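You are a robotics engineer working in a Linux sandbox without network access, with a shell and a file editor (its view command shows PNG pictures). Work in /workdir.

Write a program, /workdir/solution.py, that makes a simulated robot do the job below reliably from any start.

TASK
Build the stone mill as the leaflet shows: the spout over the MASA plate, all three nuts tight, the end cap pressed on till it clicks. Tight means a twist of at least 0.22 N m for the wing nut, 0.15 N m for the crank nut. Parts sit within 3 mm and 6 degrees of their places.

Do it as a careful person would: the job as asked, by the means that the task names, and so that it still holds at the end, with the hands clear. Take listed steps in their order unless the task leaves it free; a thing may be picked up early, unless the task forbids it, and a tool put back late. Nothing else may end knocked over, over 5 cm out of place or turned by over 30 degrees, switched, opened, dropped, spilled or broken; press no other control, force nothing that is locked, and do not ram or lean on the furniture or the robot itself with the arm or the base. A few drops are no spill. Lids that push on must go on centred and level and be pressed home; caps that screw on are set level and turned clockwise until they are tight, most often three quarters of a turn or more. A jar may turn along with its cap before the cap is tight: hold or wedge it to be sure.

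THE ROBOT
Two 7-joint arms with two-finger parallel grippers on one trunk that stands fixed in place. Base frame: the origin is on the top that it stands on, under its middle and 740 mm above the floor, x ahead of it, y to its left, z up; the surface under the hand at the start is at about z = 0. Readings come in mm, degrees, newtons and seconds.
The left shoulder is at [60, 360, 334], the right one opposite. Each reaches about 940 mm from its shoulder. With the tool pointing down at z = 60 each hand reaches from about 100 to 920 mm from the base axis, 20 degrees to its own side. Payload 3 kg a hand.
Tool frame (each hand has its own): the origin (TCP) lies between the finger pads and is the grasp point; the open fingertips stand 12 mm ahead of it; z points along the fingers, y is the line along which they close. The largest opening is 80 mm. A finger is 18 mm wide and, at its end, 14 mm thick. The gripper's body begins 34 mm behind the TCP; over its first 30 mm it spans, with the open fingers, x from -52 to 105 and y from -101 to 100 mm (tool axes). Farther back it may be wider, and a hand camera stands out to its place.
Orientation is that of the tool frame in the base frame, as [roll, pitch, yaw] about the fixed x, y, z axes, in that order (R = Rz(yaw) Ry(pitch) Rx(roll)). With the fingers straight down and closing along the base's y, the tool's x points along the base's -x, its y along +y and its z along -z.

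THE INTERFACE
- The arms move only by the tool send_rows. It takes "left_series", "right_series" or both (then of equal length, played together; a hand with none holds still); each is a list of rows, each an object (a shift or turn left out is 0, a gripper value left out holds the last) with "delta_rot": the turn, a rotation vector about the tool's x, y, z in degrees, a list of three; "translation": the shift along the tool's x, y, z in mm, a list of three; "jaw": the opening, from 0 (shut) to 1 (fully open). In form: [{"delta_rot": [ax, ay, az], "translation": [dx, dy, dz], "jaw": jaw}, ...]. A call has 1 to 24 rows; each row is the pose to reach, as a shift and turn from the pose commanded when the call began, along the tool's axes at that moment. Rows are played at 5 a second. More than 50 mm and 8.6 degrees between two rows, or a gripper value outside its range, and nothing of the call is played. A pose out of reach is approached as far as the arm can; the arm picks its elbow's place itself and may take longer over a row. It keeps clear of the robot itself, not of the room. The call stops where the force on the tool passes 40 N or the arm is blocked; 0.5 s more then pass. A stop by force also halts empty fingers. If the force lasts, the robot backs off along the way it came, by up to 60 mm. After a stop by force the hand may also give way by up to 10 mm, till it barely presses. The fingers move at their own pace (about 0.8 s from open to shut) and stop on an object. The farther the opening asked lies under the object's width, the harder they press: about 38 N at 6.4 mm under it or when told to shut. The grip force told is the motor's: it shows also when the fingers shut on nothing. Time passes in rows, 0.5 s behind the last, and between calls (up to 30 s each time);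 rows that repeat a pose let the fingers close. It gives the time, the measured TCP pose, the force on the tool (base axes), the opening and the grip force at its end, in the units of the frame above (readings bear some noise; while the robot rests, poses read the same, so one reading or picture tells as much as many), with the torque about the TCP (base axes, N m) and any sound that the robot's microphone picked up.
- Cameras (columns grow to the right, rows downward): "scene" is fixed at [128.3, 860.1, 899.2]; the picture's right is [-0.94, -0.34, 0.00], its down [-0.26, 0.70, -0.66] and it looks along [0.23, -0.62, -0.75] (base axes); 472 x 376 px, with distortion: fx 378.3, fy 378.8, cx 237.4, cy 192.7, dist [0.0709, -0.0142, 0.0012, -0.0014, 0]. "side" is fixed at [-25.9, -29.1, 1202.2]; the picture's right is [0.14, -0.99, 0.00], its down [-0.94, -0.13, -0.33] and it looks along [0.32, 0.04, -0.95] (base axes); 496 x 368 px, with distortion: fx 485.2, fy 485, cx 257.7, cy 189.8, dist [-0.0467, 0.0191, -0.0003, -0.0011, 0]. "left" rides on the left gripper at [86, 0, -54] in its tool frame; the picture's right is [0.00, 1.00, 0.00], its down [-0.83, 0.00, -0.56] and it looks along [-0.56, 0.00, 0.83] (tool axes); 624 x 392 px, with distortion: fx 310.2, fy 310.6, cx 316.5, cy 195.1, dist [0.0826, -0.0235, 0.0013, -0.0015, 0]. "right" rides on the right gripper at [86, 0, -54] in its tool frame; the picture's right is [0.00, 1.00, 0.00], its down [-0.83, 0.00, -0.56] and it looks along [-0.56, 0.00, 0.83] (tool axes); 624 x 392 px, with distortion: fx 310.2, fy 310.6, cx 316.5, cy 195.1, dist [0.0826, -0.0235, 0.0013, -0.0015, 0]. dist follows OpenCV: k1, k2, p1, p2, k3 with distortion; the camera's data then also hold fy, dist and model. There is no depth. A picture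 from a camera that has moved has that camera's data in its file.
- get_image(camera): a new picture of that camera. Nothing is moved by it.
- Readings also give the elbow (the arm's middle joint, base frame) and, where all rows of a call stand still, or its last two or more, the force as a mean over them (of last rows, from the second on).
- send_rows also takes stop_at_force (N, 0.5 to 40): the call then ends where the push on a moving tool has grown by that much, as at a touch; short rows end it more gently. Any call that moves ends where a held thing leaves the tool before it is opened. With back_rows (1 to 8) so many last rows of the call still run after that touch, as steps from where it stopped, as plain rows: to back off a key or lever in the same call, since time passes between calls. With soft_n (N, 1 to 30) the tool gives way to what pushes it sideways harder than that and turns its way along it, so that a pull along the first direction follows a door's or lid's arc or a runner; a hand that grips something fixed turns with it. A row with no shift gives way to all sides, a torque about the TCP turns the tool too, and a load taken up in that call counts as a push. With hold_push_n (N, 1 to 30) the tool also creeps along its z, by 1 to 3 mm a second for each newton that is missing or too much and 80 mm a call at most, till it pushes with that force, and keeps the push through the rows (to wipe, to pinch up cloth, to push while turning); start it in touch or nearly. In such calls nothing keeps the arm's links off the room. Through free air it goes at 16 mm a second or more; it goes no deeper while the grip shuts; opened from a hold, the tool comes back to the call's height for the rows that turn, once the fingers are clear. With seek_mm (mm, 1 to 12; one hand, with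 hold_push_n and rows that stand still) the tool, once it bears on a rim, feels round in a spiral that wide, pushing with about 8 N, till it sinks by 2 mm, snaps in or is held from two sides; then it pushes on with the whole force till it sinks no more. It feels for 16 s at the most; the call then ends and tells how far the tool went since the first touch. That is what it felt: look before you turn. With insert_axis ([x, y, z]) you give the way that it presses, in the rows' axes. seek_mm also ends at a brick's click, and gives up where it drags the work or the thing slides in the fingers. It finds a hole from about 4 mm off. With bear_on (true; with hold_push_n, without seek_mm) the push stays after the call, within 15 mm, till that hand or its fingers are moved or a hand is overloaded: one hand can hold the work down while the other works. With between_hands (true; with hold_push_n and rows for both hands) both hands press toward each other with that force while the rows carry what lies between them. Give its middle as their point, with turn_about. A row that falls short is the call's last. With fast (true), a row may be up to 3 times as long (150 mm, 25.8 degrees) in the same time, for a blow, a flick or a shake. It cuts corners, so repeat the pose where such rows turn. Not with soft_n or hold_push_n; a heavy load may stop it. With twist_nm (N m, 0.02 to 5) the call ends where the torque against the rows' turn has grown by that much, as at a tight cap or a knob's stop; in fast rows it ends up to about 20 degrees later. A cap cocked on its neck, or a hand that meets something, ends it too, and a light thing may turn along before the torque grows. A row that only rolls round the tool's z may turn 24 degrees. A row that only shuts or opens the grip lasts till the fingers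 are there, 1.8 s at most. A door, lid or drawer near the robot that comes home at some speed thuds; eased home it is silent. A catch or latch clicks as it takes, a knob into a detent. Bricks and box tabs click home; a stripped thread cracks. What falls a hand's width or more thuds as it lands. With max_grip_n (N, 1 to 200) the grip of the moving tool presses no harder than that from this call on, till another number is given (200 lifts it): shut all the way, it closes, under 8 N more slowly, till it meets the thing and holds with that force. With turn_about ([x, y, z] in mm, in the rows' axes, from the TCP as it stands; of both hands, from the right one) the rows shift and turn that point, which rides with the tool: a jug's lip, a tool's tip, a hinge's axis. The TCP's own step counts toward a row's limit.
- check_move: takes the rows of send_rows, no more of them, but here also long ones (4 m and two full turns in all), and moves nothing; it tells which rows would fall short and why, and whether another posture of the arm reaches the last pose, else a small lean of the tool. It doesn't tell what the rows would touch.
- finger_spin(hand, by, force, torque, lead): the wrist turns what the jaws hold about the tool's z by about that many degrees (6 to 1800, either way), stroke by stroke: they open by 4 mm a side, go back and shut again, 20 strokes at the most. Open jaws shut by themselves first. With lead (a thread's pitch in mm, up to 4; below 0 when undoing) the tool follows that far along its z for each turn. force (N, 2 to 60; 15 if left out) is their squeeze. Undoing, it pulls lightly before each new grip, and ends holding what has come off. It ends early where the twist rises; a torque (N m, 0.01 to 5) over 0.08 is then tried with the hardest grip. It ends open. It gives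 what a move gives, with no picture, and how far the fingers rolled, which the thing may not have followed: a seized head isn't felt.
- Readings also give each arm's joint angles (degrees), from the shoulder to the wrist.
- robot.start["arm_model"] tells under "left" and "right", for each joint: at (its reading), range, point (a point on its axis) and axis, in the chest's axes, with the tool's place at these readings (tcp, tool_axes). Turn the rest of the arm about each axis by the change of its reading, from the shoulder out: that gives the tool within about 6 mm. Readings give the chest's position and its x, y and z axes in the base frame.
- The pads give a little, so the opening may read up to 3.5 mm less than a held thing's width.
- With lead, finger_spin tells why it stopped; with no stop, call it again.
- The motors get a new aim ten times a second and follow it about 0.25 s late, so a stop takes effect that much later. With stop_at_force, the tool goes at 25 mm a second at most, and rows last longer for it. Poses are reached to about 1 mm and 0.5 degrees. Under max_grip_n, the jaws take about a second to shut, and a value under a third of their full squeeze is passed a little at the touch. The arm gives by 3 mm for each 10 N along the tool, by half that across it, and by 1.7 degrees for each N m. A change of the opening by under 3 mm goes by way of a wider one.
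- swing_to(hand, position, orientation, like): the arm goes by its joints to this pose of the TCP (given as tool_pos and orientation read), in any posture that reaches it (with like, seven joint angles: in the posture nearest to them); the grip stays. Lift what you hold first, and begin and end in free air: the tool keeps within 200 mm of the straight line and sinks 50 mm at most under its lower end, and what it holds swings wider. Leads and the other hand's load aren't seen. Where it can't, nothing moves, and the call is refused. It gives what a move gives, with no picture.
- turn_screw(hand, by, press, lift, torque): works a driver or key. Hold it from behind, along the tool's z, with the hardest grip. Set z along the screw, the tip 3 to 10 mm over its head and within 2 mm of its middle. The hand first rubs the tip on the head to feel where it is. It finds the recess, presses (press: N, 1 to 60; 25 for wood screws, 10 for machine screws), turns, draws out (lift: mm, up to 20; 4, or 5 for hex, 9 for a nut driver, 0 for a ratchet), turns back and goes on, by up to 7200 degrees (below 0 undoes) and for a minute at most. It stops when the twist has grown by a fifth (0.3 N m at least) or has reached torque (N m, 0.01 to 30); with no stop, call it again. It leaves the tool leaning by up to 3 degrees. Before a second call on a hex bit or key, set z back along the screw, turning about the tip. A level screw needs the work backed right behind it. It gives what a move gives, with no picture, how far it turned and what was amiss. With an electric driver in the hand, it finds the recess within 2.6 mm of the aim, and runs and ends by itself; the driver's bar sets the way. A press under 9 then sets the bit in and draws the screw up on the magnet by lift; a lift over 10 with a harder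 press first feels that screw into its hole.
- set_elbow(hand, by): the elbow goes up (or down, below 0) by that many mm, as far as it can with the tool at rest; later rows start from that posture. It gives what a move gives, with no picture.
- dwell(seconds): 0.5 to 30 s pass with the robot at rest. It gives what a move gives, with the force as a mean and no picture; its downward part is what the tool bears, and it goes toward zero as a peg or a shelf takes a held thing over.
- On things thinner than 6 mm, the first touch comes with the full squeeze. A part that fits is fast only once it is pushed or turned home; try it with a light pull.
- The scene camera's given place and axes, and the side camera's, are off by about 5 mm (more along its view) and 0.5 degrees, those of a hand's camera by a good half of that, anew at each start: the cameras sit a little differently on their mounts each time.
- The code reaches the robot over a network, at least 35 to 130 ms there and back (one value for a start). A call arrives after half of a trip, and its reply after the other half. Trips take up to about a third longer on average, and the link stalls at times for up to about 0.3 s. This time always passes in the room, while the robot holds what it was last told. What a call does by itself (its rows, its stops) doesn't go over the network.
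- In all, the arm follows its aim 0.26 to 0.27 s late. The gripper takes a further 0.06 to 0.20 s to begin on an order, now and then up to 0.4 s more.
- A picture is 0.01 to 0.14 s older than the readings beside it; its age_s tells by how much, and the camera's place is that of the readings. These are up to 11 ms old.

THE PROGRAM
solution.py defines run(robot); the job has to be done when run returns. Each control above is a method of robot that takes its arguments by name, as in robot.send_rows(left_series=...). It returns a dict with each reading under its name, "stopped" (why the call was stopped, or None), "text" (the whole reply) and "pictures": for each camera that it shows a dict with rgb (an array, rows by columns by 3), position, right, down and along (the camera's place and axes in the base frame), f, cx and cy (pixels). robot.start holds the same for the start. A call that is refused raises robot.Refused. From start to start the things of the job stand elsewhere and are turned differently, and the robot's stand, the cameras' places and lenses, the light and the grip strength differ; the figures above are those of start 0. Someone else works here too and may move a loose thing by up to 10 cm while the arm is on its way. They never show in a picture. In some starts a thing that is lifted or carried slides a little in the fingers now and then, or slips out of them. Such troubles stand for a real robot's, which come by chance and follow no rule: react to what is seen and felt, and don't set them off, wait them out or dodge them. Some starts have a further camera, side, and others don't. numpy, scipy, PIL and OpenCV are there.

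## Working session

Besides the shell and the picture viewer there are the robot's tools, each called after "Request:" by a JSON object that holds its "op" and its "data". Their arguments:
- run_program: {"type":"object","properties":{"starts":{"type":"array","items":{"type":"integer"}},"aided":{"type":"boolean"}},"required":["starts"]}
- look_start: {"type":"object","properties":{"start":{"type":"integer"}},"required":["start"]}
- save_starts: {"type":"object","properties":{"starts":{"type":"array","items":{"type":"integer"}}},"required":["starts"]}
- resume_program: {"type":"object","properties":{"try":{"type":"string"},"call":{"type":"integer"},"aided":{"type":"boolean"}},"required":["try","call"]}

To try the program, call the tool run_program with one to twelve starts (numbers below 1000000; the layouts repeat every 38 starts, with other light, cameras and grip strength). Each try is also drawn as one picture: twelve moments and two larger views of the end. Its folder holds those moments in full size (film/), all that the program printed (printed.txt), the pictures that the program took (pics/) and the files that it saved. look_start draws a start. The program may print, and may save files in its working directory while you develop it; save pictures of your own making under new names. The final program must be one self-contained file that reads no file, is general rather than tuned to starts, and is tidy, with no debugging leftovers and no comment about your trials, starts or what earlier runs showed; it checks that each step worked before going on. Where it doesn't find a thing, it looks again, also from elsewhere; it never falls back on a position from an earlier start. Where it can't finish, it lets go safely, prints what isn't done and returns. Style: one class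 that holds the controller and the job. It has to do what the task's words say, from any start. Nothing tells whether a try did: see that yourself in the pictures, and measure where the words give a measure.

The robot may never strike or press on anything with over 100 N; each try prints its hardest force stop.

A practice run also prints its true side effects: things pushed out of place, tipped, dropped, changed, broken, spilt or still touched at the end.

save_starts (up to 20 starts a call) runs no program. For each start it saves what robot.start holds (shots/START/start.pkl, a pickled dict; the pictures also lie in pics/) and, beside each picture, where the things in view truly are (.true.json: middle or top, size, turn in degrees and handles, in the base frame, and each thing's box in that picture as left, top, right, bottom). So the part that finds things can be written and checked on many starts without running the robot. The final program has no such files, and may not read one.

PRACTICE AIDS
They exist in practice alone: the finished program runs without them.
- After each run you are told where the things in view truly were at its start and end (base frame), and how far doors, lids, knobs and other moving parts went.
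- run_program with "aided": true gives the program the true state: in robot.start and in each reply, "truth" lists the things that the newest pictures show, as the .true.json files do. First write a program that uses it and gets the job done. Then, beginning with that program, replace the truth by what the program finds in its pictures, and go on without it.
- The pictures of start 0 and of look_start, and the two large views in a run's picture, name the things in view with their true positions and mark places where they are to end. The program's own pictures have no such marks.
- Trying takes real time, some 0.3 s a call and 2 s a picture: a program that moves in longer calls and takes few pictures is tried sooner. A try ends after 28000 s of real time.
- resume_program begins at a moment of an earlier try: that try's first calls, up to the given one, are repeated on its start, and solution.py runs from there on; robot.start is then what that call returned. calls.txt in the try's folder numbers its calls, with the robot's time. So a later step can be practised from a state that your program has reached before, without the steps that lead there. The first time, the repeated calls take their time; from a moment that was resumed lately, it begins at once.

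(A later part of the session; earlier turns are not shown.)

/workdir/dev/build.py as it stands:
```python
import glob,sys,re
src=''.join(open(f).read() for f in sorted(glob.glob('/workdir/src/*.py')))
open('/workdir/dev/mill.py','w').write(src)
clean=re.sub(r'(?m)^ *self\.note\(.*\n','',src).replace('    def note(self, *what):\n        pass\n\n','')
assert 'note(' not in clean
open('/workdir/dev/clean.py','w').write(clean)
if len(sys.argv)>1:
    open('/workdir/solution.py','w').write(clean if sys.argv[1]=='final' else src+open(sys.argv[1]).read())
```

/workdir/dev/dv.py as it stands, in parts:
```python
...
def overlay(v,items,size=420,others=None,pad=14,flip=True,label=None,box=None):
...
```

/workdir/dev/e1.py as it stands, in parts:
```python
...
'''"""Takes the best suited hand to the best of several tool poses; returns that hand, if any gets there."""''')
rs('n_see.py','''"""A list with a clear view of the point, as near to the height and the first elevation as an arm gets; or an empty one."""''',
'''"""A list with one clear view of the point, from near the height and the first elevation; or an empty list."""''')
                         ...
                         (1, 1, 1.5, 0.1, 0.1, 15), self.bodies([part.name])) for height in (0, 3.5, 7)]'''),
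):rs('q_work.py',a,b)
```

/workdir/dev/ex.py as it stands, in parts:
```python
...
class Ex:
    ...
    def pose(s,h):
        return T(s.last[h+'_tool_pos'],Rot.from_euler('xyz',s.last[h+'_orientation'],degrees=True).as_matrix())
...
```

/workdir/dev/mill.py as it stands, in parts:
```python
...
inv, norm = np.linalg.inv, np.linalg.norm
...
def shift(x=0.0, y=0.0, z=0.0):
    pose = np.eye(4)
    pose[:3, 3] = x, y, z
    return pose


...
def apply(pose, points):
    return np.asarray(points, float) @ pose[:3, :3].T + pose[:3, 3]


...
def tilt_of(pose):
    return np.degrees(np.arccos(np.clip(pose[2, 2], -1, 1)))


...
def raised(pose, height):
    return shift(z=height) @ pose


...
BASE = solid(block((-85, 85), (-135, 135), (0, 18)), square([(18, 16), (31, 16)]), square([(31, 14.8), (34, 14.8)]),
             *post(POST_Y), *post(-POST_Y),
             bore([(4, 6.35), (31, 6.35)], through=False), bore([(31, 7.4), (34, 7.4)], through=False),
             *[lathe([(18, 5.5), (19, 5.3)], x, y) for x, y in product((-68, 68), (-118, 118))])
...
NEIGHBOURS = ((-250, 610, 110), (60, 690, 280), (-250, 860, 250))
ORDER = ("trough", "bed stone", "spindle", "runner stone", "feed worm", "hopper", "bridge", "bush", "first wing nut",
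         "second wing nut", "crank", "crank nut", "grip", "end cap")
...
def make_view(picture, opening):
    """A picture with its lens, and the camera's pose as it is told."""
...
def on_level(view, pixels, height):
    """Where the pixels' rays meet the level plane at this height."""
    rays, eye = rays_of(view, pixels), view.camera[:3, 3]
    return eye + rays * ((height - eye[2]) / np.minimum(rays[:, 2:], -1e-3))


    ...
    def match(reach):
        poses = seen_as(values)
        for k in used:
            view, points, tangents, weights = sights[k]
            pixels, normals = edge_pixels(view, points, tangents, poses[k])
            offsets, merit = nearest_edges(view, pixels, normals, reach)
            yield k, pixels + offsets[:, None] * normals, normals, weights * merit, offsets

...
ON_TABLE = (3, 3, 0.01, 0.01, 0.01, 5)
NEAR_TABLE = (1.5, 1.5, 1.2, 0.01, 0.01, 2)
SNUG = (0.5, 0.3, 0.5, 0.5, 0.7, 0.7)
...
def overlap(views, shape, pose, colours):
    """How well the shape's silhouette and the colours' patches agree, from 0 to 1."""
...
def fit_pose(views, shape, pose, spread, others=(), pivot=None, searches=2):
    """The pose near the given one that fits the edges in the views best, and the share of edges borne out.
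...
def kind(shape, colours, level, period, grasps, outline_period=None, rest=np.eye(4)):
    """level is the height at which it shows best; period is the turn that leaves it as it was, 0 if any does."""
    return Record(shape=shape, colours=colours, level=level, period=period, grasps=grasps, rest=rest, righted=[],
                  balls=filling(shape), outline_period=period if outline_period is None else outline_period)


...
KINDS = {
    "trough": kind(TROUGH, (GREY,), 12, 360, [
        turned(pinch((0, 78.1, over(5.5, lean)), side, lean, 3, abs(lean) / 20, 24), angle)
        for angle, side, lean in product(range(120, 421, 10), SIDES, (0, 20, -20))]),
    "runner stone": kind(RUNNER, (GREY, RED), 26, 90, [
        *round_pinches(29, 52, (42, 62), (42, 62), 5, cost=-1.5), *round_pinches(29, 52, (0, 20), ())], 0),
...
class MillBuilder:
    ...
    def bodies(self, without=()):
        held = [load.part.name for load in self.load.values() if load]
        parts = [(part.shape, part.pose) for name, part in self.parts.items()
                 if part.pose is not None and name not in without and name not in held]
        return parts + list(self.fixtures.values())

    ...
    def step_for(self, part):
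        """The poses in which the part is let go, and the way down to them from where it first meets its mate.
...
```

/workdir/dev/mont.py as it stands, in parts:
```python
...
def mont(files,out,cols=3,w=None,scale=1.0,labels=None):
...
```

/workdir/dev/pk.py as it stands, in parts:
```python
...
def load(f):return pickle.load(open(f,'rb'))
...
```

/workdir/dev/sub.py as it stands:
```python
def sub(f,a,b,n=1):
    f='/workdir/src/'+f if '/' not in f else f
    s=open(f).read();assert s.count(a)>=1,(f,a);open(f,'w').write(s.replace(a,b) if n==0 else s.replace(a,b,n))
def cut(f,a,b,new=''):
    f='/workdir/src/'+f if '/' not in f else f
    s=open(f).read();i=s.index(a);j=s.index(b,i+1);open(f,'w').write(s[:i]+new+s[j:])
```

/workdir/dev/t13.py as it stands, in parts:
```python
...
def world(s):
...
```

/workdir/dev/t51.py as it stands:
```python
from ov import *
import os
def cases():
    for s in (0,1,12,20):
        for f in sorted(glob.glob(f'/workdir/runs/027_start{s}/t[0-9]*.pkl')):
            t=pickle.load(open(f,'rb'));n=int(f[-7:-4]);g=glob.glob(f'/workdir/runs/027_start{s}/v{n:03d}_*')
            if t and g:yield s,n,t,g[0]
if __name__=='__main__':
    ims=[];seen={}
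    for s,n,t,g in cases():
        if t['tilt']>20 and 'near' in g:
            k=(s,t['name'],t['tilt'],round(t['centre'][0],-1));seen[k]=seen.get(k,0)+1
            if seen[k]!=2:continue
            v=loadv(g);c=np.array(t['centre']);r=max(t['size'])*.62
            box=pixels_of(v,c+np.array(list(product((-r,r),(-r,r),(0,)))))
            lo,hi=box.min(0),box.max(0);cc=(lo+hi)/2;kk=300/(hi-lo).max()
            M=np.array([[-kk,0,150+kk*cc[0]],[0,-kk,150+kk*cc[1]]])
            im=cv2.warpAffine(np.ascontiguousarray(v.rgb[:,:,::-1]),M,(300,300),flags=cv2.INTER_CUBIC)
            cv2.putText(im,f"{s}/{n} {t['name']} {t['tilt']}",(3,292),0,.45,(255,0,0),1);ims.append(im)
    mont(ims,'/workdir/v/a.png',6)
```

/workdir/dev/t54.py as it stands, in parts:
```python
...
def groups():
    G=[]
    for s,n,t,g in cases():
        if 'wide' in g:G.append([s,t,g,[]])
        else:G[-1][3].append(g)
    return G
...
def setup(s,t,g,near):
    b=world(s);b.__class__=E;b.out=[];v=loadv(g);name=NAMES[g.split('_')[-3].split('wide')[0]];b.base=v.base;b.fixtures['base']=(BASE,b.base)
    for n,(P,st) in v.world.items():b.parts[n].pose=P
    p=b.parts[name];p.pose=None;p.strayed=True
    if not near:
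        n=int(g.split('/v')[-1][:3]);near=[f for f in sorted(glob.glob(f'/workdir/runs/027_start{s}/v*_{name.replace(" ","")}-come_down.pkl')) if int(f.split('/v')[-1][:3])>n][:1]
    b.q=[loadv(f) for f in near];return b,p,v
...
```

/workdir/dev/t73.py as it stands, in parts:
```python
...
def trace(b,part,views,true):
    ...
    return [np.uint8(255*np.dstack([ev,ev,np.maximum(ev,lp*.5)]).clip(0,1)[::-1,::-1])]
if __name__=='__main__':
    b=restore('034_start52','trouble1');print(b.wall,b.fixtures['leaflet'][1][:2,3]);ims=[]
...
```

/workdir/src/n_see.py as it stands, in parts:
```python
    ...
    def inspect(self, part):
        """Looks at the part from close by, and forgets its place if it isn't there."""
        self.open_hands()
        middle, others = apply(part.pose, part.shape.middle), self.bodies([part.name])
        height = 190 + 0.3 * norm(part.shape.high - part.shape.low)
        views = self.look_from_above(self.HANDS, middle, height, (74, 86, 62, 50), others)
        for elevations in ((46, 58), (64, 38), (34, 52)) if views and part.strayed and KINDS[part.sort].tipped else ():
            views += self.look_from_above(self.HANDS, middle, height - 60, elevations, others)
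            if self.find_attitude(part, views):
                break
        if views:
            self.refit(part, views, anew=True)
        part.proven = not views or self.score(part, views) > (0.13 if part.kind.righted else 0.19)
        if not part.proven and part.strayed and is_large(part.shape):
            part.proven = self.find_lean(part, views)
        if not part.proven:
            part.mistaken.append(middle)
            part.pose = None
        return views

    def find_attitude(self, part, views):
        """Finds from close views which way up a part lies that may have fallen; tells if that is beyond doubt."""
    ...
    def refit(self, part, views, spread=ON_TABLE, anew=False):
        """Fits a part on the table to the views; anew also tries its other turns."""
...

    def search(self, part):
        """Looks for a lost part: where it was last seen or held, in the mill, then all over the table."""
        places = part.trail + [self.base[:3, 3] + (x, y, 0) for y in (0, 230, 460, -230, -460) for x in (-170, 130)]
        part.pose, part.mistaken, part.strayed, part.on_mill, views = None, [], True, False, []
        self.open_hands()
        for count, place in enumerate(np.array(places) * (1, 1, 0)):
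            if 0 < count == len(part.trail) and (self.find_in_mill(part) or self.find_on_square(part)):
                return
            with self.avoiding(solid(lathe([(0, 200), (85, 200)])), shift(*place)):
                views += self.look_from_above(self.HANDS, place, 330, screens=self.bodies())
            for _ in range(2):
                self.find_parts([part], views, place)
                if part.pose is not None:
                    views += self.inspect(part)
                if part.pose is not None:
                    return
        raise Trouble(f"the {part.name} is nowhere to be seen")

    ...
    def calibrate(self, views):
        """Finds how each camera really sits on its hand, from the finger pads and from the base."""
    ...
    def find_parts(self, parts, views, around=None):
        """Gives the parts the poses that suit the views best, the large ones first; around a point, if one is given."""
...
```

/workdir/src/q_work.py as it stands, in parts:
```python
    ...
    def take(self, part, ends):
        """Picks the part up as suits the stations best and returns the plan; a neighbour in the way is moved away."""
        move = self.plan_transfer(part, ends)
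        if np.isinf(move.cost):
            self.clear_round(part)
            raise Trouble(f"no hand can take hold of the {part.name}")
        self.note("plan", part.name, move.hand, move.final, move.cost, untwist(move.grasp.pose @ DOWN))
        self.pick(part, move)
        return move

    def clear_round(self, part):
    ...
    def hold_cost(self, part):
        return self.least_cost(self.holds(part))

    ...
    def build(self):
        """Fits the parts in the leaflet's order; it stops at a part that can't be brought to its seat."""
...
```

View /workdir/v/a.png

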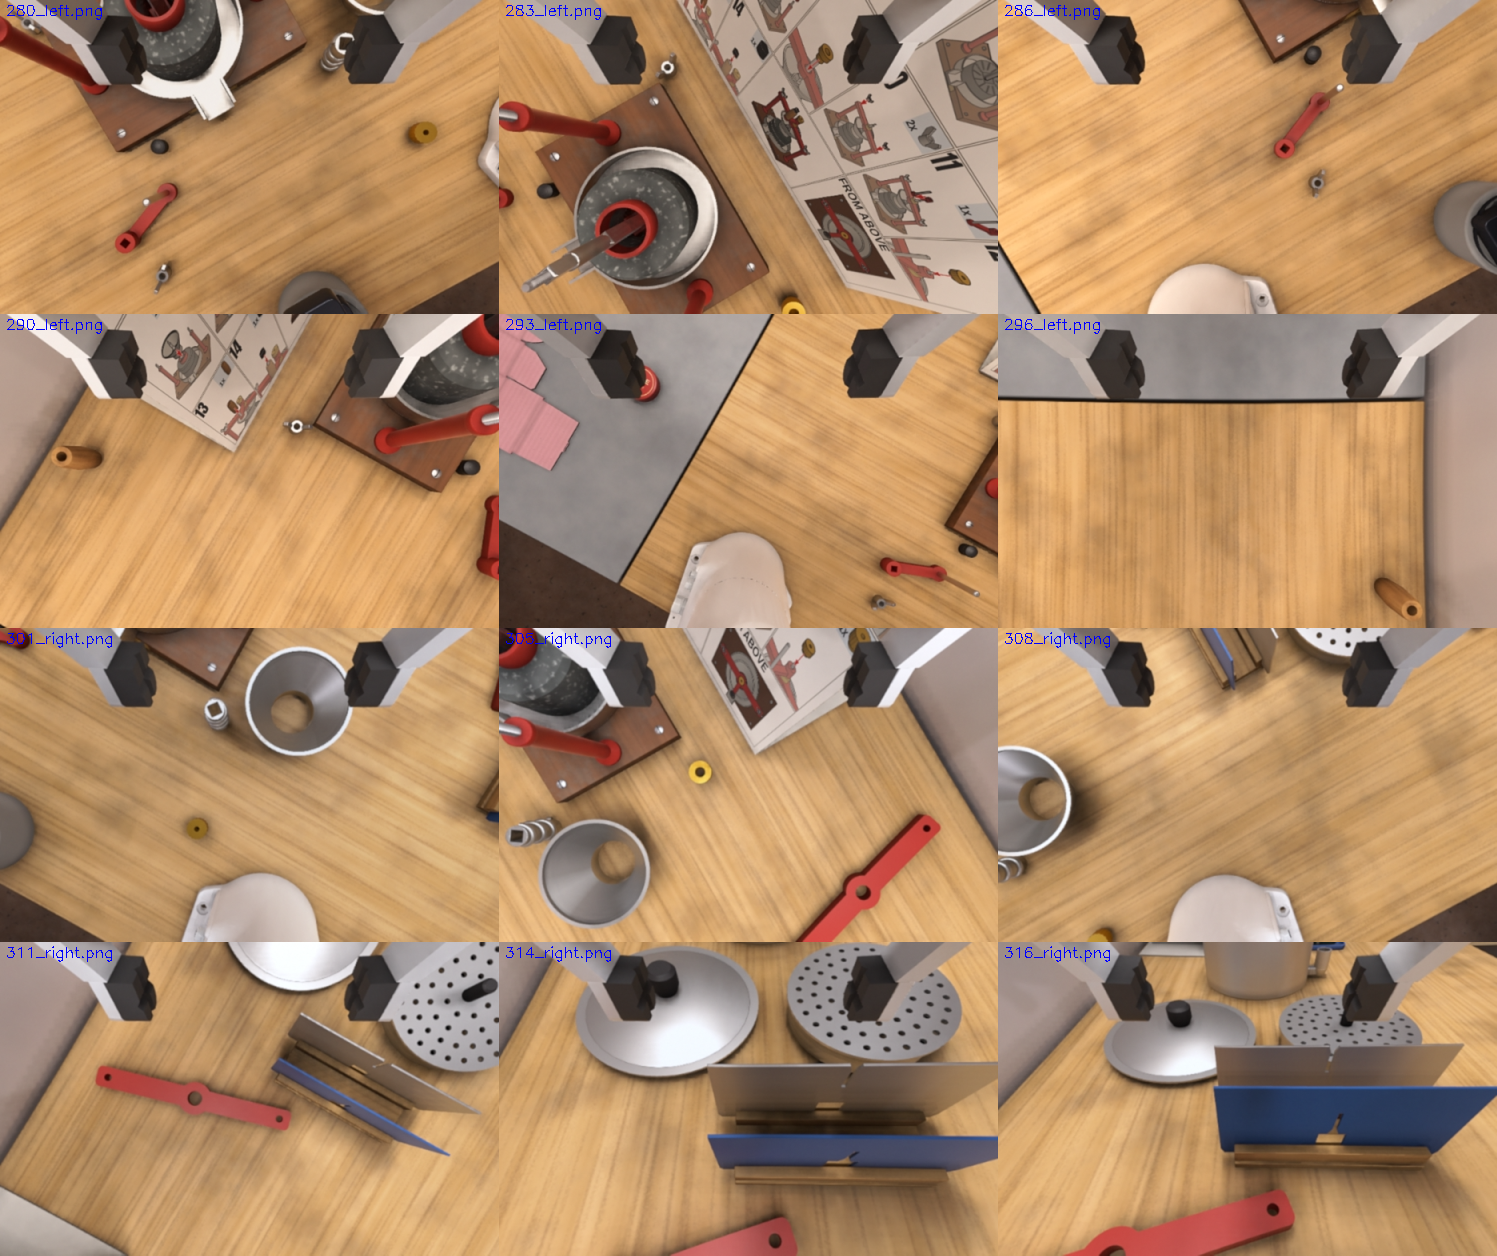

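```bash
cd /workdir/dev; export OMP_NUM_THREADS=1 OPENBLAS_NUM_THREADS=1; cat > t94.py <<'EOF'
from t73 import *
import json
def pic(f,opening=80):
    j=json.load(open(f[:-3]+'json'));j['rgb']=cv2.imread(f)[...,::-1];v=make_view(j,opening);v.hand=f.split('_')[-1][:-4];v.name=f.split('/')[-1];v.reading=v.tool;return v
def setup105():
    fs=[f for f in sorted(glob.glob('/workdir/runs/042_start105/pics/*.png')) if ('left' in f or 'right' in f) and '/000_' not in f]
    b=world(29);b.__class__=E;b.out=[];b.q=[]
    if os.path.exists('/tmp/m105.pkl'):b.mount,b.base=pickle.load(open('/tmp/m105.pkl','rb'))
    else:
        b.calibrate([pic(f) for f in fs[:11]]);pickle.dump((b.mount,b.base),open('/tmp/m105.pkl','wb'))
    b.fixtures['base']=(BASE,b.base)
    for n in ORDER[:4]:
        p=b.parts[n];s=b.step_for(p);p.pose,p.seated=raised(s.poses[0],-s.short),True
    vs={}
    for f in fs[-24:]:
        v=pic(f);v.camera=v.told@b.mount[v.hand];vs[int(v.name[:3])]=v
    return b,vs
import os
if __name__=='__main__':
    b,vs=setup105();print(b.base[:3,3],list(vs));p=b.parts['feed worm'];print(p.pose[:3,3],b.parts['hopper'].pose[:3,3]);p.pose=None;p.strayed=True
    ks=[k for k in vs if k<280];ims=[]
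    for k in ks:
        v=vs[k];a=v.camera[:3,2];c=v.camera[:3,3];print(k,c.round(),(c-a*(c[2]-25)/a[2]).round())
        im=cv2.resize(np.ascontiguousarray(v.rgb[::-1,::-1,::-1]),None,fx=.7,fy=.7);cv2.putText(im,v.name,(5,15),0,.5,(255,0,0),1);ims.append(im)
    mont(ims,'/workdir/v/a.png',3)
    for k in [k for k in vs if k in(ks[-3:]+[280,301,305])]:
        print('view',k);trace(b,p,[vs[k]],(268,-175))
EOF
time python3 t94.py
```

```text
[384.65 -18.9    0.  ] [240, 252, 257, 260, 265, 267, 276, 280, 283, 286, 290, 293, 296, 301, 305, 308, 311, 314, 316, 324, 326, 329, 333, 337]
[ 197. -211.    0.] [ 321. -253.    0.]
240 [355. -20. 307.] [318. -21.  25.]
252 [357. -19. 356.] [314. -20.  25.]
257 [ 179. -227.  209.] [ 157. -252.   25.]
260 [ 180. -227.  155.] [ 164. -245.   25.]
265 [ 195. -209.  333.] [ 193. -210.   25.]
267 [ 258. -188.  297.] [ 265. -173.   25.]
276 [269.   9. 218.] [ 269. -175.   25.]
view 265
large False weight 0.8021856487379946 ev 0.8542528
  cand [ 268.81 -172.97] 0.24 False
view 267
large False weight 0.9872976625582529 ev 0.87121105
  cand [ 269.72 -173.61] 0.17 False
view 276
large False weight 0.10738672757048322 ev 0.6258448
  cand [ 265.57 -184.14] 0.1 False
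  cand [ 270.47 -169.07] 0.07 False
  cand [ 266.96 -155.21] 0.07 False
view 280
large False weight 0.4299155134579257 ev 0.4770399
  cand [ 269.38 -176.77] 0.14 False
  cand [ 264.99 -161.4 ] 0.16 False
view 301
large False weight 0.7557798447502783 ev 0.75400764
  cand [ 269.42 -172.88] 0.22 False
view 305
large False weight 0.17800947827960906 ev 0.8056442
  cand [ 260.92 -170.86] 0.11 False
  cand [ 246.52 -165.67] 0.15 False
  cand [ 275.46 -177.53] 0.13 False
  cand [ 289.2  -181.56] 0.1 False
real	0m2.799s
user	0m2.539s
sys	0m0.076s
```

View /workdir/v/a.png

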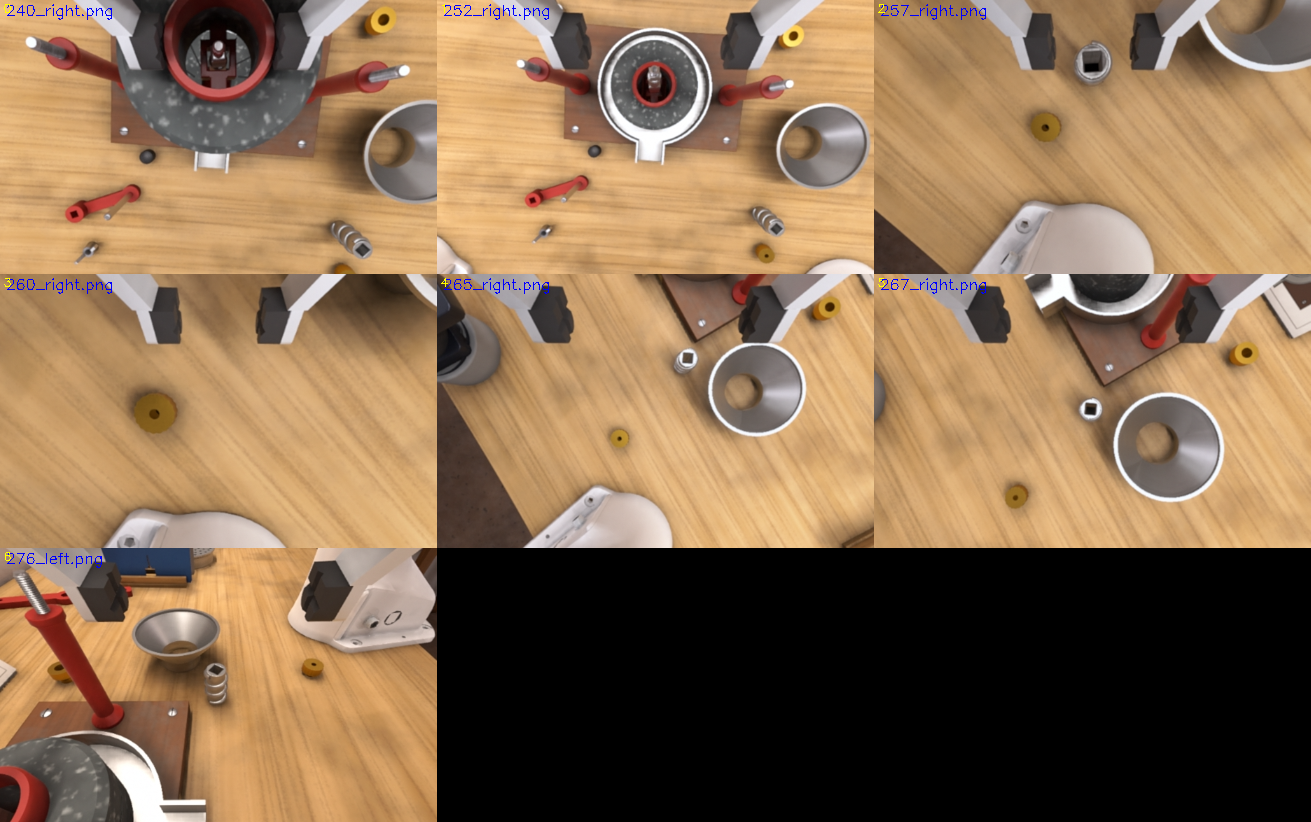

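```bash
cd /workdir/dev; export OMP_NUM_THREADS=1 OPENBLAS_NUM_THREADS=1; cat > t95.py <<'EOF'
from t94 import *
b,vs=setup105();p=b.parts['feed worm'];p.pose=None;p.strayed=True;b.open_hands=lambda:None
b.find_parts([p],[vs[265]],np.array([197.,-211,0]));print(p.pose[:3,3],tilt_of(p.pose))
b.q=[vs[267],vs[276]];keep=[]
sc=b.score
def score(part,views):
    s=sc(part,views);sup=[round(fit_pose([v],part.shape,part.pose,SNUG,b.bodies([part.name]),searches=0)[1],2) for v in views];ov=[round(overlap([v],part.shape,part.pose,part.kind.colours),2) for v in views]
    print('score',round(s,3),sup,ov,apply(part.pose,part.shape.middle),tilt_of(part.pose));keep.append(part.pose);return s
b.score=score;b.inspect(p);print(p.proven,b.out)
ims=[overlay(vs[k],[(p.shape,keep[-1])],350) for k in (267,276)]
p.pose=None;b.out=[];views=[vs[k] for k in (265,267,276,280,283,286,290,293,296,301,305,308,311)]
b.find_parts([p],views,np.array([515.,-479,0]));print('false',p.pose is not None and (apply(p.pose,p.shape.middle),tilt_of(p.pose)))
if p.pose is not None:
    b.q=[vs[314],vs[316]];b.inspect(p);print(p.proven,b.out);ims+=[overlay(vs[k],[(p.shape,keep[-1])],350) for k in (314,316)]
mont(ims,'/workdir/v/a.png',4)
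EOF
time python3 t95.py; grep -h "^INSPECT feed worm" ../runs/0[34]*_start*/log.txt | awk '{print $4,$5}' | sort | uniq -c | tr '\n' ';'; echo; for n in "wing nut" "end cap" "grip" "bush" "crank nut"; do echo "$n: $(grep -h "^INSPECT.* $n True" ../runs/0[34]*_start*/log.txt | sed 's/.*True //' | cut -d' ' -f1 | sort -n | head -12 | tr '\n' ' ')"; done
```

```text
[ 269.4  -173.11   -0.  ] 1.3898428017007624e-05
score 0.17 [np.float64(0.11), np.float64(0.58)] [np.float32(0.39), np.float32(0.53)] [ 268.28 -176.71   25.  ] 1.9543772052848047e-05
False [([(np.float64(0.17), 0), (np.float64(0.06), 90)],)]
false False
      1 False None;      1 True 0.23;      1 True 0.27;      1 True 0.28;      1 True 0.29;      1 True 0.31;      1 True 0.32;      2 True 0.33;      3 True 0.34;      6 True 0.35;      2 True 0.38;      2 True 0.39;      1 True 0.4;      4 True 0.41;      1 True 0.43;      4 True 0.44;      7 True 0.45;      6 True 0.49;      4 True 0.5;      1 True 0.51;      4 True 0.53;      1 True 0.54;      2 True 0.56;      2 True 0.57;      1 True 0.58;
wing nut: 0.2 0.28 0.29 0.29 0.3 0.3 0.3 0.31 0.31 0.31 0.32 0.32 
end cap: 0.36 0.47 0.47 0.53 0.55 0.55 0.56 0.57 0.58 0.59 0.59 0.6 
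grip: 0.22 0.22 0.23 0.24 0.24 0.24 0.24 0.24 0.25 0.25 0.26 0.27 
bush: 0.23 0.28 0.39 0.47 0.49 0.54 0.54 0.55 0.55 0.56 0.56 0.57 
crank nut: 0.38 0.45 0.47 0.53 0.55 0.55 0.57 0.58 0.58 0.59 0.6 0.6 
real	0m3.077s
user	0m2.987s
sys	0m0.100s
```

View /workdir/v/a.png

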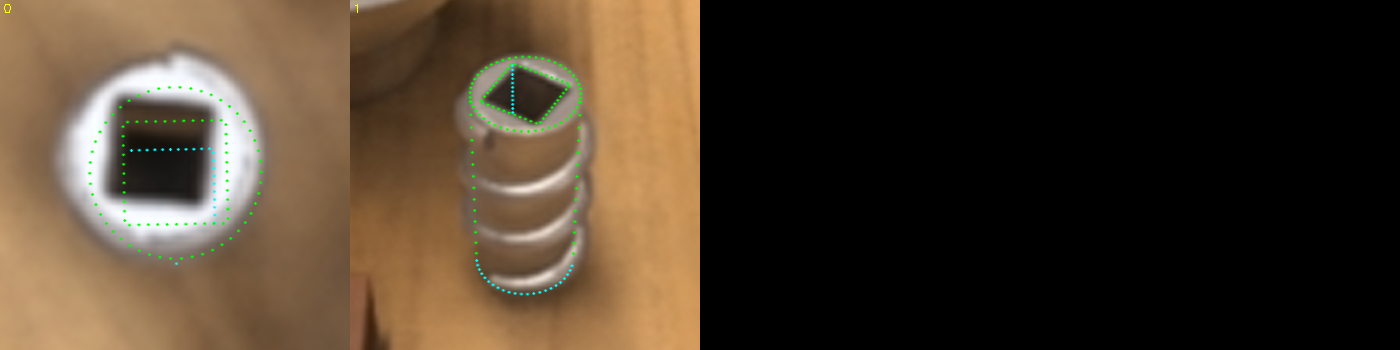

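```bash
cd /workdir; for s in 96 101 106 109; do echo "== $s"; tail -16 runs/042_start$s/calls.txt | awk '{printf "%s %s; ", $2, substr($4,1,5)}'; echo; done; cat runs/042_start96/printed.txt; grep -h "sounds\|snap" runs/040_start8[1246]/log.txt | cut -c1-260 | head; grep -l "fell short" runs/0[34]*_start*/log.txt; grep -h "nut lies at" runs/040_start*/log.txt | cut -c1-120 | head -40
```

```text
== 96
1333.7 swing; 1335.5 swing; 1336.6 swing; 1337.6 swing; 1337.7 get_i; 1338.8 send_; 1339.0 get_i; 1340.1 send_; 1343.0 send_; 1344.3 send_; 1346.6 send_; 1347.7 send_; 1349.1 send_; 1349.3 get_i; 1352.1 swing; 1355.4 swing; 
== 101
1201.0 swing; 1203.5 swing; 1204.6 swing; 1204.7 get_i; 1205.6 send_; 1205.7 get_i; 1206.6 send_; 1209.4 send_; 1210.6 send_; 1212.9 send_; 1214.2 send_; 1215.6 send_; 1215.7 get_i; 1217.6 swing; 1220.3 swing; 1222.1 swing; 
== 106
1186.7 swing; 1188.1 swing; 1189.0 swing; 1189.0 get_i; 1190.0 send_; 1190.0 get_i; 1191.1 send_; 1193.8 send_; 1195.0 send_; 1197.3 send_; 1198.3 send_; 1199.7 send_; 1199.8 get_i; 1202.5 swing; 1206.3 swing; 1208.1 swing; 
== 109
1433.1 swing; 1434.3 swing; 1435.3 swing; 1435.4 get_i; 1436.5 send_; 1436.6 get_i; 1437.7 send_; 1440.5 send_; 1441.7 send_; 1444.3 send_; 1445.3 send_; 1446.7 send_; 1446.9 get_i; 1449.7 swing; 1453.1 swing; 1454.2 swing; 
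Setback: the bridge is not where it was.
The mill is built.
  #700 1298.6 send_ l n9 [-3.6 -0.2  7.2][-0.1 -0.1  0. ] {'stop_at_force': 12} -> [338.8, -47.2, 243.0] [179.9, -19.9, 107.7] F[1.4, -0.4, 2.3] M[-0.03, -0.07, -0.03] o18.2 g35.0 stopped in row 9 (left hand): the force on the tool changed by as much as was as
    sounds ['heard: snap']
  #715 1342.9 send_ r n9 [0.  0.4 8. ][-0.1  0.1  0.1] {'stop_at_force': 12} -> [335.6, -45.6, 241.7] [-179.6, -0.2, -14.5] F[-0.5, 1.2, 1.7] M[0.01, 0.03, -0.01] o18.1 g23.7 stopped in row 8 (right hand): the force on the tool changed by as much as was asked;
    sounds ['heard: snap']
  #931 1727.0 send_ l n9 [-0.9 -0.8  8. ][ 0.1 -0.1  0. ] {'stop_at_force': 12} -> [389.3, 304.8, 241.4] [179.9, 0.4, 166.5] F[1.5, 0.4, 1.9] M[0.09, 0.01, -0.01] o18.0 g44.6 stopped in row 9 (left hand): the force on the tool changed by as much as was asked; 
    sounds ['heard: snap']
  #712 1318.7 send_ r n9 [ 2.9 -0.6  7.4][-0.   0.  -0.2] {'stop_at_force': 12} -> [395.9, -194.9, 244.1] [-179.8, 19.7, -21.6] F[0.7, -0.4, 0.7] M[-0.06, 0.0, -0.04] o18.0 g21.4 stopped in row 7 (right hand): the force on the tool changed by as much as was as
    sounds ['heard: snap']
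runs/031_start69/log.txt
    nut lies at [-0.2, 111.9, 150.77, -0.13, -0.2, 62.68] [np.float64(0.6619154504923903), np.float64(0.1397499891264488
    nut lies at [-0.41, -112.15, 151.27, -0.22, -0.16, -24.95] [np.float64(0.6083009562571073), np.float64(0.17660011594
    nut lies at [1.24, -0.72, 183.89, 0.0, -0.0, 100.44] [np.float64(0.6979885462268074), np.float64(0.6915842084598456)
    nut lies at [0.22, 110.93, 150.8, -0.22, 0.03, 121.05] [np.float64(0.30230455116066235), np.float64(0.18657418577050
    nut lies at [1.95, -112.28, 150.88, 0.18, -0.1, -132.07] [np.float64(0.45510946517431006), np.float64(0.123670458354
    nut lies at [-0.11, -1.66, 183.75, 0.0, 0.0, 35.83] [np.float64(0.637413957026065), np.float64(0.6241417039640269), 
    nut lies at [0.72, 112.1, 151.4, -0.1, 0.08, 49.85] [np.float64(0.6009342072511523), np.float64(0.17018355576225394)
    nut lies at [0.47, -112.11, 151.33, -0.14, 0.02, -114.79] [np.float64(0.29246987201255203), np.float64(0.18213989513
    nut lies at [2.59, 0.17, 183.79, 0.0, 0.0, -29.65] [np.float64(0.6267378318287431), np.float64(0.651150682328923), n
    nut lies at [0.18, 111.95, 150.91, -0.09, 0.29, -130.44] [np.float64(0.5238214590119127), np.float64(0.2330109896934
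    nut lies at [1.01, -111.28, 151.91, 0.08, 0.04, -141.42] [np.float64(0.30636306326315144), np.float64(0.158433773651
    nut lies at [2.73, 0.88, 183.09, 0.0, 0.0, 48.89] [np.float64(0.6929119641466572), np.float64(0.6902709633972884), n
    nut lies at [0.08, 111.2, 152.01, -0.12, 0.02, 46.14] [np.float64(0.35014392288388296), np.float64(0.234069984193310
    nut lies at [-0.03, -113.14, 150.68, -0.22, 0.05, 68.02] [np.float64(0.6482274050290392), np.float64(0.2737438906740
    nut lies at [0.74, 0.43, 184.16, -0.0, 0.0, -100.0] [np.float64(0.667709076893728), np.float64(0.7271482135872636), 
    nut lies at [0.83, 110.09, 151.45, -0.24, -0.18, 79.38] [np.float64(0.18056706197431777), np.float64(0.1616873121644
    nut lies at [0.03, -111.98, 150.45, -0.11, -0.08, 37.07] [np.float64(0.5840700022124061), np.float64(0.1490066906997
    nut lies at [1.02, -2.26, 183.35, 0.0, 0.0, -52.68] [np.float64(0.6324744308833959), np.float64(0.681169669261313), 
    nut lies at [0.43, 112.04, 152.28, 0.27, 0.26, -130.1] [np.float64(0.568665369417932), np.float64(0.2266322082147755
    nut lies at [-0.74, -111.87, 151.37, -0.18, -0.01, 118.15] [np.float64(0.3960947580116273), np.float64(0.21635380835
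    nut lies at [-0.26, -0.81, 184.59, 0.0, 0.0, 5.44] [np.float64(0.46540298608386277), np.float64(0.5103329933603956),
    nut lies at [0.05, 111.26, 151.41, -0.1, -0.15, -86.82] [np.float64(0.6663073316221738), np.float64(0.25107446981155
    nut lies at [0.15, -111.9, 150.95, -0.06, -0.04, -13.4] [np.float64(0.33970539627197777), np.float64(0.1813923730654
    nut lies at [2.56, -1.37, 184.24, 0.0, 0.0, 45.94] [np.float64(0.5954011053075328), np.float64(0.7137825640139078), 
    nut lies at [0.26, 112.03, 151.61, 0.03, 0.12, -71.31] [np.float64(0.7031483800211641), np.float64(0.249778241471574
    nut lies at [-1.41, -111.34, 151.82, -0.13, 0.26, -10.99] [np.float64(0.18487779333695373), np.float64(0.20465508448
    nut lies at [1.02, -1.15, 184.03, 0.0, 0.0, -51.5] [np.float64(0.6271702654035041), np.float64(0.6362528036663438), 
    nut lies at [-0.18, 112.33, 151.82, 0.2, -0.15, 63.73] [np.float64(0.36195222723564324), np.float64(0.25965163135339
    nut lies at [0.78, -112.69, 152.26, 0.25, 0.08, -48.78] [np.float64(0.3182658991498021), np.float64(0.25962157588345
    nut lies at [-0.14, 1.11, 184.61, -0.0, -0.0, -171.17] [np.float64(0.6323244325774452), np.float64(0.667058651839350
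```

View /workdir/runs/042_start107/film.png

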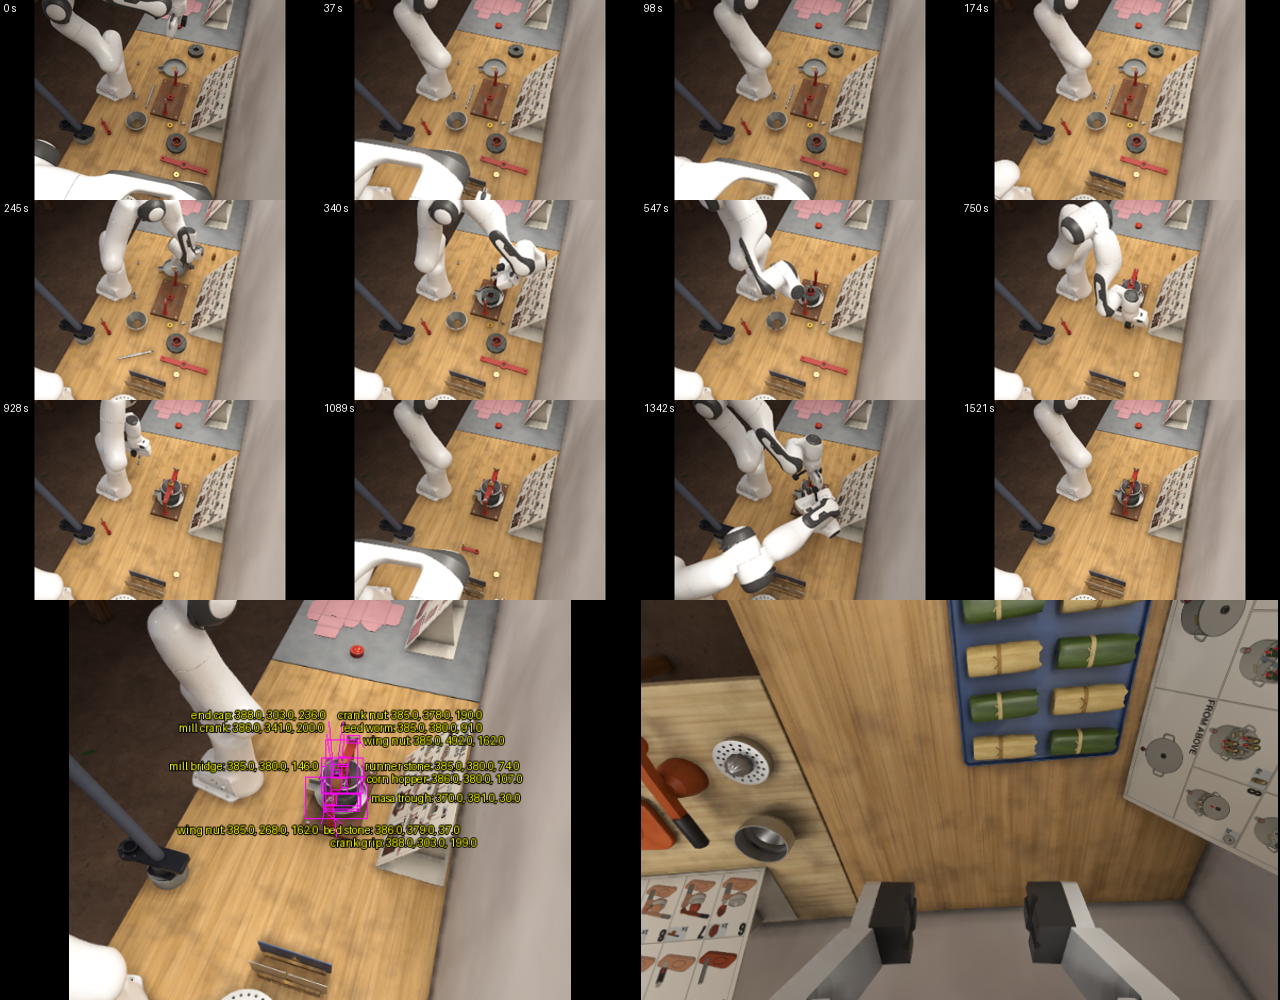

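```bash
cd /workdir; cat > /tmp/e7.py <<'EOF'
import sys;sys.path.insert(0,'/workdir/dev')
from sub import *
sub('n_see.py','part.proven = not views or self.score(part, views) > (0.13 if part.kind.righted else 0.19)','part.proven = not views or self.proof(part, views) > (0.13 if part.kind.righted else 0.19)')
sub('n_see.py','''    def search(self, part):''','''    def proof(self, part, views):
        """The part's score in the views, taken together or each on its own: the arms' readings differ by some mm."""
        others, scores = self.bodies([part.name]), []
        for view in views:
            pose = fit_pose([view], part.shape, part.pose, NEAR_TABLE, others)[0]
            scores.append(self.score(Record(**{**vars(part), "pose": pose}), [view]))
        return max(self.score(part, views), np.mean(scores) * (len(views) > 1))

    def search(self, part):''')
sub('q_work.py','''            self.clear_round(part)
            raise Trouble''','''            self.clear_round(part)
            if part.strayed and not part.on_mill:
                part.pose = None
            raise Trouble''')
EOF
python3 /tmp/e7.py; python3 dev/build.py; cd dev; export OMP_NUM_THREADS=1 OPENBLAS_NUM_THREADS=1
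cat > t96.py <<'EOF'
from t94 import *
import re
b,vs=setup105();p=b.parts['feed worm'];p.pose=None;p.strayed=True;b.open_hands=lambda:None
b.find_parts([p],[vs[265]],np.array([197.,-211,0]));b.q=[vs[267],vs[276]];V2=b.inspect(p);print('true',p.proven,p.pose is not None and (b.score(p,V2),b.proof(p,V2),b.hold_cost(p)))
for dx,dy in ((0,0),(0,6),(5,-6),(-5,0)):
    p.kind=KINDS['feed worm'];p.pose=shift(485+dx,-583+dy);V2=[vs[314],vs[316]];b.out=[];b.find_attitude(p,V2);b.refit(p,V2,anew=True)
    print('false',round(tilt_of(p.pose)),round(b.score(p,V2),3),round(b.proof(p,V2),3),b.out,flush=True)
for f in sorted(glob.glob('/workdir/runs/0[34]*_start*/log.txt')):
    run=f.split('/')[-2];L=open(f).read().split('\n')
    if run<'033':continue
    for i,l in enumerate(L):
        m=re.match(r'INSPECT (.*) (True|False) ',l)
        if not m:continue
        k=i-1
        while k>0 and ('attitude' in L[k] or 'swing' in L[k] or ' look ' in L[k] or 'send_' in L[k]):k-=1
        na=sum('attitude' in x for x in L[k:i])
        if not na:continue
        ns=[int(re.search(r'#(\d+) look',x).group(1)) for x in L[k:i] if ' look ' in x][-na-1:]
        try:b,v=build(run,ns[0])
        except Exception as e:continue
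        p=b.parts[m.group(1)]
        if p.pose is None:continue
        V2=[V(run,n) for n in ns];b.find_attitude(p,V2);b.refit(p,V2,anew=True)
        print(run,ns,p.name,m.group(2),round(tilt_of(p.pose)),round(b.score(p,V2),2),round(b.proof(p,V2),2),flush=True)
EOF
timeout 280 python3 t96.py
```

```text
true True (np.float64(0.16990345827646977), np.float64(0.19631549521589786), np.float64(0.9806887958292949))
false 0 0.0 0.0 [([(0.0, 0), (0.0, 90)],)]
false 0 0.0 0.0 [([(0.0, 0), (0.0, 90)],)]
false 0 0.0 0.0 [([(0.0, 0), (0.0, 90)],)]
false 0 0.0 0.0 [([(0.0, 0), (0.0, 90)],)]
033_start45 [457, 464] second wing nut True 0 0.38 0.56
033_start45 [497, 499] second wing nut True 0 0.59 0.64
033_start46 [419, 422] first wing nut True 97 0.48 0.48
033_start46 [450, 456] first wing nut True 0 0.45 0.56
034_start53 [437, 439] second wing nut True 0 0.46 0.48
034_start54 [378, 384] bush True 0 0.58 0.65
034_start54 [437, 442] first wing nut True 0 0.48 0.49
034_start54 [468, 473] first wing nut True 0 0.54 0.54
034_start54 [621, 627] crank True 97 0.26 0.26
034_start54 [662, 665] crank True 0 0.53 0.54
034_start56 [430, 434] first wing nut True 97 0.44 0.46
034_start56 [461, 465] first wing nut True 97 0.44 0.48
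034_start56 [487, 493] first wing nut True 0 0.52 0.66
034_start59 [468, 472] second wing nut True 0 0.53 0.53
034_start59 [492, 496] second wing nut True 0 0.5 0.51
034_start59 [532, 539] second wing nut True 0 0.42 0.43
034_start59 [569, 576] second wing nut True 0 0.66 0.69
034_start59 [600, 603, 607, 612] second wing nut False 180 0.35 0.43
034_start59 [645, 649, 653] second wing nut False 51 0.06 0.06
034_start59 [661, 664] second wing nut False 180 0.43 0.47
034_start59 [700, 704, 708] second wing nut False 51 0.06 0.06
034_start61 [718, 722] end cap True 90 0.55 0.55
034_start61 [752, 755, 758, 762] end cap True 0 0.54 0.54
034_start62 [496, 500, 504] second wing nut False 180 0.07 0.07
034_start62 [541, 545, 549, 555] second wing nut False 180 0.05 0.05
034_start63 [395, 399] second wing nut True 0 0.49 0.61
035_start59 [600, 603] second wing nut True 180 0.35 0.44
036_start59 [600, 603] second wing nut True 180 0.39 0.45
036_start59 [627, 634] second wing nut True 180 0.4 0.43
036_start59 [659, 664] second wing nut True 0 0.59 0.61
036_start59 [690, 695] second wing nut True 0 0.6 0.63
037_start72 [503, 507] second wing nut True 0 0.67 0.7
037_start72 [757, 763] crank True 0 0.33 0.51
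037_start78 [76, 87] bush True 0 0.39 0.69
037_start78 [355, 361] bush True 0 0.67 0.67
037_start78 [432, 439] first wing nut True 0 0.41 0.72
037_start80 [317, 320] bush True 0 0.49 0.64
037_start80 [375, 381] first wing nut True 0 0.55 0.6
037_start80 [578, 587] crank nut True 0 0.47 0.69
037_start97 [453, 457] second wing nut True 0 0.3 0.33
037_start97 [490, 497] second wing nut True 0 0.52 0.52
037_start97 [512, 516] second wing nut True 0 0.41 0.48
037_start97 [729, 733] grip True 90 0.24 0.24
037_start97 [764, 770] grip True 0 0.37 0.37
040_start108 [283, 289] feed worm True 0 0.43 0.43
040_start84 [82, 86] bush True 0 0.54 0.59
040_start84 [288, 296, 299] feed worm False 0 0.1 0.1
040_start84 [301, 304] feed worm True 90 0.23 0.24
040_start84 [355, 358] feed worm True 0 0.32 0.32
040_start84 [470, 473] bush True 0 0.64 0.64
040_start84 [569, 571] second wing nut True 97 0.4 0.4
040_start84 [604, 610] second wing nut True 97 0.46 0.46
040_start84 [632, 636] second wing nut True 0 0.52 0.55
```

```bash
cd /workdir; python3 - <<'EOF'
import sys;sys.path.insert(0,'/workdir/dev')
from sub import *
sub('n_see.py','pose = fit_pose([view], part.shape, part.pose, NEAR_TABLE, others)[0]','pose = fit_pose([view], part.shape, part.pose, ON_TABLE, others)[0]')
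EOF
python3 dev/build.py; cd dev; export OMP_NUM_THREADS=1 OPENBLAS_NUM_THREADS=1
cat > t97.py <<'EOF'
from t94 import *
b,vs=setup105();print(list(b.fixtures));b.fixtures={k:v for k,v in b.fixtures.items() if k in('base','leaflet')}
p=b.parts['feed worm'];p.pose=None;p.strayed=True;b.open_hands=lambda:None
b.find_parts([p],[vs[265]],np.array([197.,-211,0]));b.q=[vs[267],vs[276]];V2=b.inspect(p);print('true',p.proven,p.pose is not None and (b.score(p,V2),b.proof(p,V2),b.hold_cost(p)))
p.pose=None;p.mistaken=[np.array([268,-175,25.])];views=[vs[k] for k in (265,267,276,280,283,286,290,293,296,301,305,308,311)]
b.find_parts([p],views,np.array([515.,-479,0]));print('false cand',p.pose is not None and (apply(p.pose,p.shape.middle),tilt_of(p.pose)))
ims=[]
for dx,dy in ((0,0),(0,6),(5,-6),(-5,0)):
    p.kind=KINDS['feed worm'];p.pose=shift(485+dx,-591+dy);V2=[vs[314],vs[316]];b.out=[];b.find_attitude(p,V2);b.refit(p,V2,anew=True)
    print('false',apply(p.pose,p.shape.middle),round(tilt_of(p.pose)),round(b.score(p,V2),3),round(b.proof(p,V2),3),b.out,flush=True)
EOF
timeout 200 python3 t97.py; timeout 250 python3 t96.py | grep "False\|feed worm\|grip"
```

```text
['base', 'leaflet', 'div']
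true True (np.float64(0.16990345827646977), np.float64(0.2731003785924889), np.float64(0.9806887958292949))
false cand (array([ 484.94, -590.25,   11.04]), np.float64(89.9999990032118))
false [ 493.17 -589.41   10.99] 90 0.136 0.187 [([(np.float64(0.02), 0), (np.float64(0.11), 90)],)]
false [ 492.41 -586.45   11.12] 90 0.116 0.175 [([(np.float64(0.01), 0), (np.float64(0.06), 90)],)]
false [ 494.25 -595.39   10.94] 90 0.131 0.189 [([(np.float64(0.02), 0), (np.float64(0.11), 90)],)]
false [ 480.43 -591.72   11.29] 90 0.063 0.082 [([(np.float64(0.03), 0), (np.float64(0.06), 90)],)]
034_start59 [600, 603, 607, 612] second wing nut False 180 0.35 0.43
034_start59 [645, 649, 653] second wing nut False 51 0.06 0.06
034_start59 [661, 664] second wing nut False 180 0.43 0.47
034_start59 [700, 704, 708] second wing nut False 51 0.06 0.06
034_start62 [496, 500, 504] second wing nut False 180 0.07 0.07
034_start62 [541, 545, 549, 555] second wing nut False 180 0.05 0.05
037_start97 [729, 733] grip True 90 0.24 0.24
037_start97 [764, 770] grip True 0 0.37 0.37
040_start108 [283, 289] feed worm True 0 0.43 0.44
040_start84 [288, 296, 299] feed worm False 0 0.1 0.1
040_start84 [301, 304] feed worm True 90 0.23 0.26
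040_start84 [355, 358] feed worm True 0 0.32 0.34
```

```bash
cd /workdir/dev; export OMP_NUM_THREADS=1 OPENBLAS_NUM_THREADS=1
cat > t98.py <<'EOF'
from t54 import *
G=[g for g in groups() if g[1]['tilt']>20];k=int(sys.argv[1])
for s,t,g,near in G[k::2]:
    b,p,v=setup(s,t,g,near);c=np.array(t['centre']);b.open_hands=lambda:None
    if not b.q:continue
    b.find_parts([p],[v],on_level(v,[v.centre],0)[0])
    if p.pose is None:print(s,p.name,'not found');continue
    vs=b.inspect(p)
    if p.pose is None:print(s,p.name,'REJECTED',flush=True);continue
    print(s,p.name,len(vs),t['tilt'],round(tilt_of(p.pose)),'err',round(norm(apply(p.pose,p.shape.middle)-c),1),round(b.score(p,vs),2),round(b.proof(p,vs),2),flush=True)
EOF
(timeout 150 python3 t98.py 0 > /tmp/o0 2>&1 & timeout 150 python3 t98.py 1 > /tmp/o1 2>&1; wait); cat /tmp/o0 /tmp/o1
```

```text
0 feed worm 2 90 90 err 1.8 0.45 0.46
0 second wing nut 2 97 97 err 1.3 0.4 0.42
0 bush 2 68 68 err 1.3 0.38 0.39
1 crank REJECTED
12 hopper 2 60 60 err 1.2 0.2 0.25
12 grip not found
12 end cap 2 85 90 err 0.7 0.46 0.46
12 second wing nut 2 97 97 err 1.8 0.39 0.42
20 feed worm 2 90 90 err 11.4 0.14 0.16
20 bush 2 68 68 err 1.6 0.57 0.6
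0 first wing nut 2 97 97 err 1.1 0.32 0.48
0 grip not found
1 feed worm 2 90 90 err 3.0 0.29 0.35
1 grip not found
12 feed worm 2 90 90 err 2.8 0.18 0.22
12 bush 2 180 180 err 1.4 0.46 0.46
12 first wing nut 2 51 51 err 1.3 0.31 0.34
20 hopper 2 60 60 err 1.4 0.26 0.33
20 grip 2 94 90 err 0.7 0.25 0.29
20 second wing nut 2 51 51 err 1.1 0.28 0.28
```

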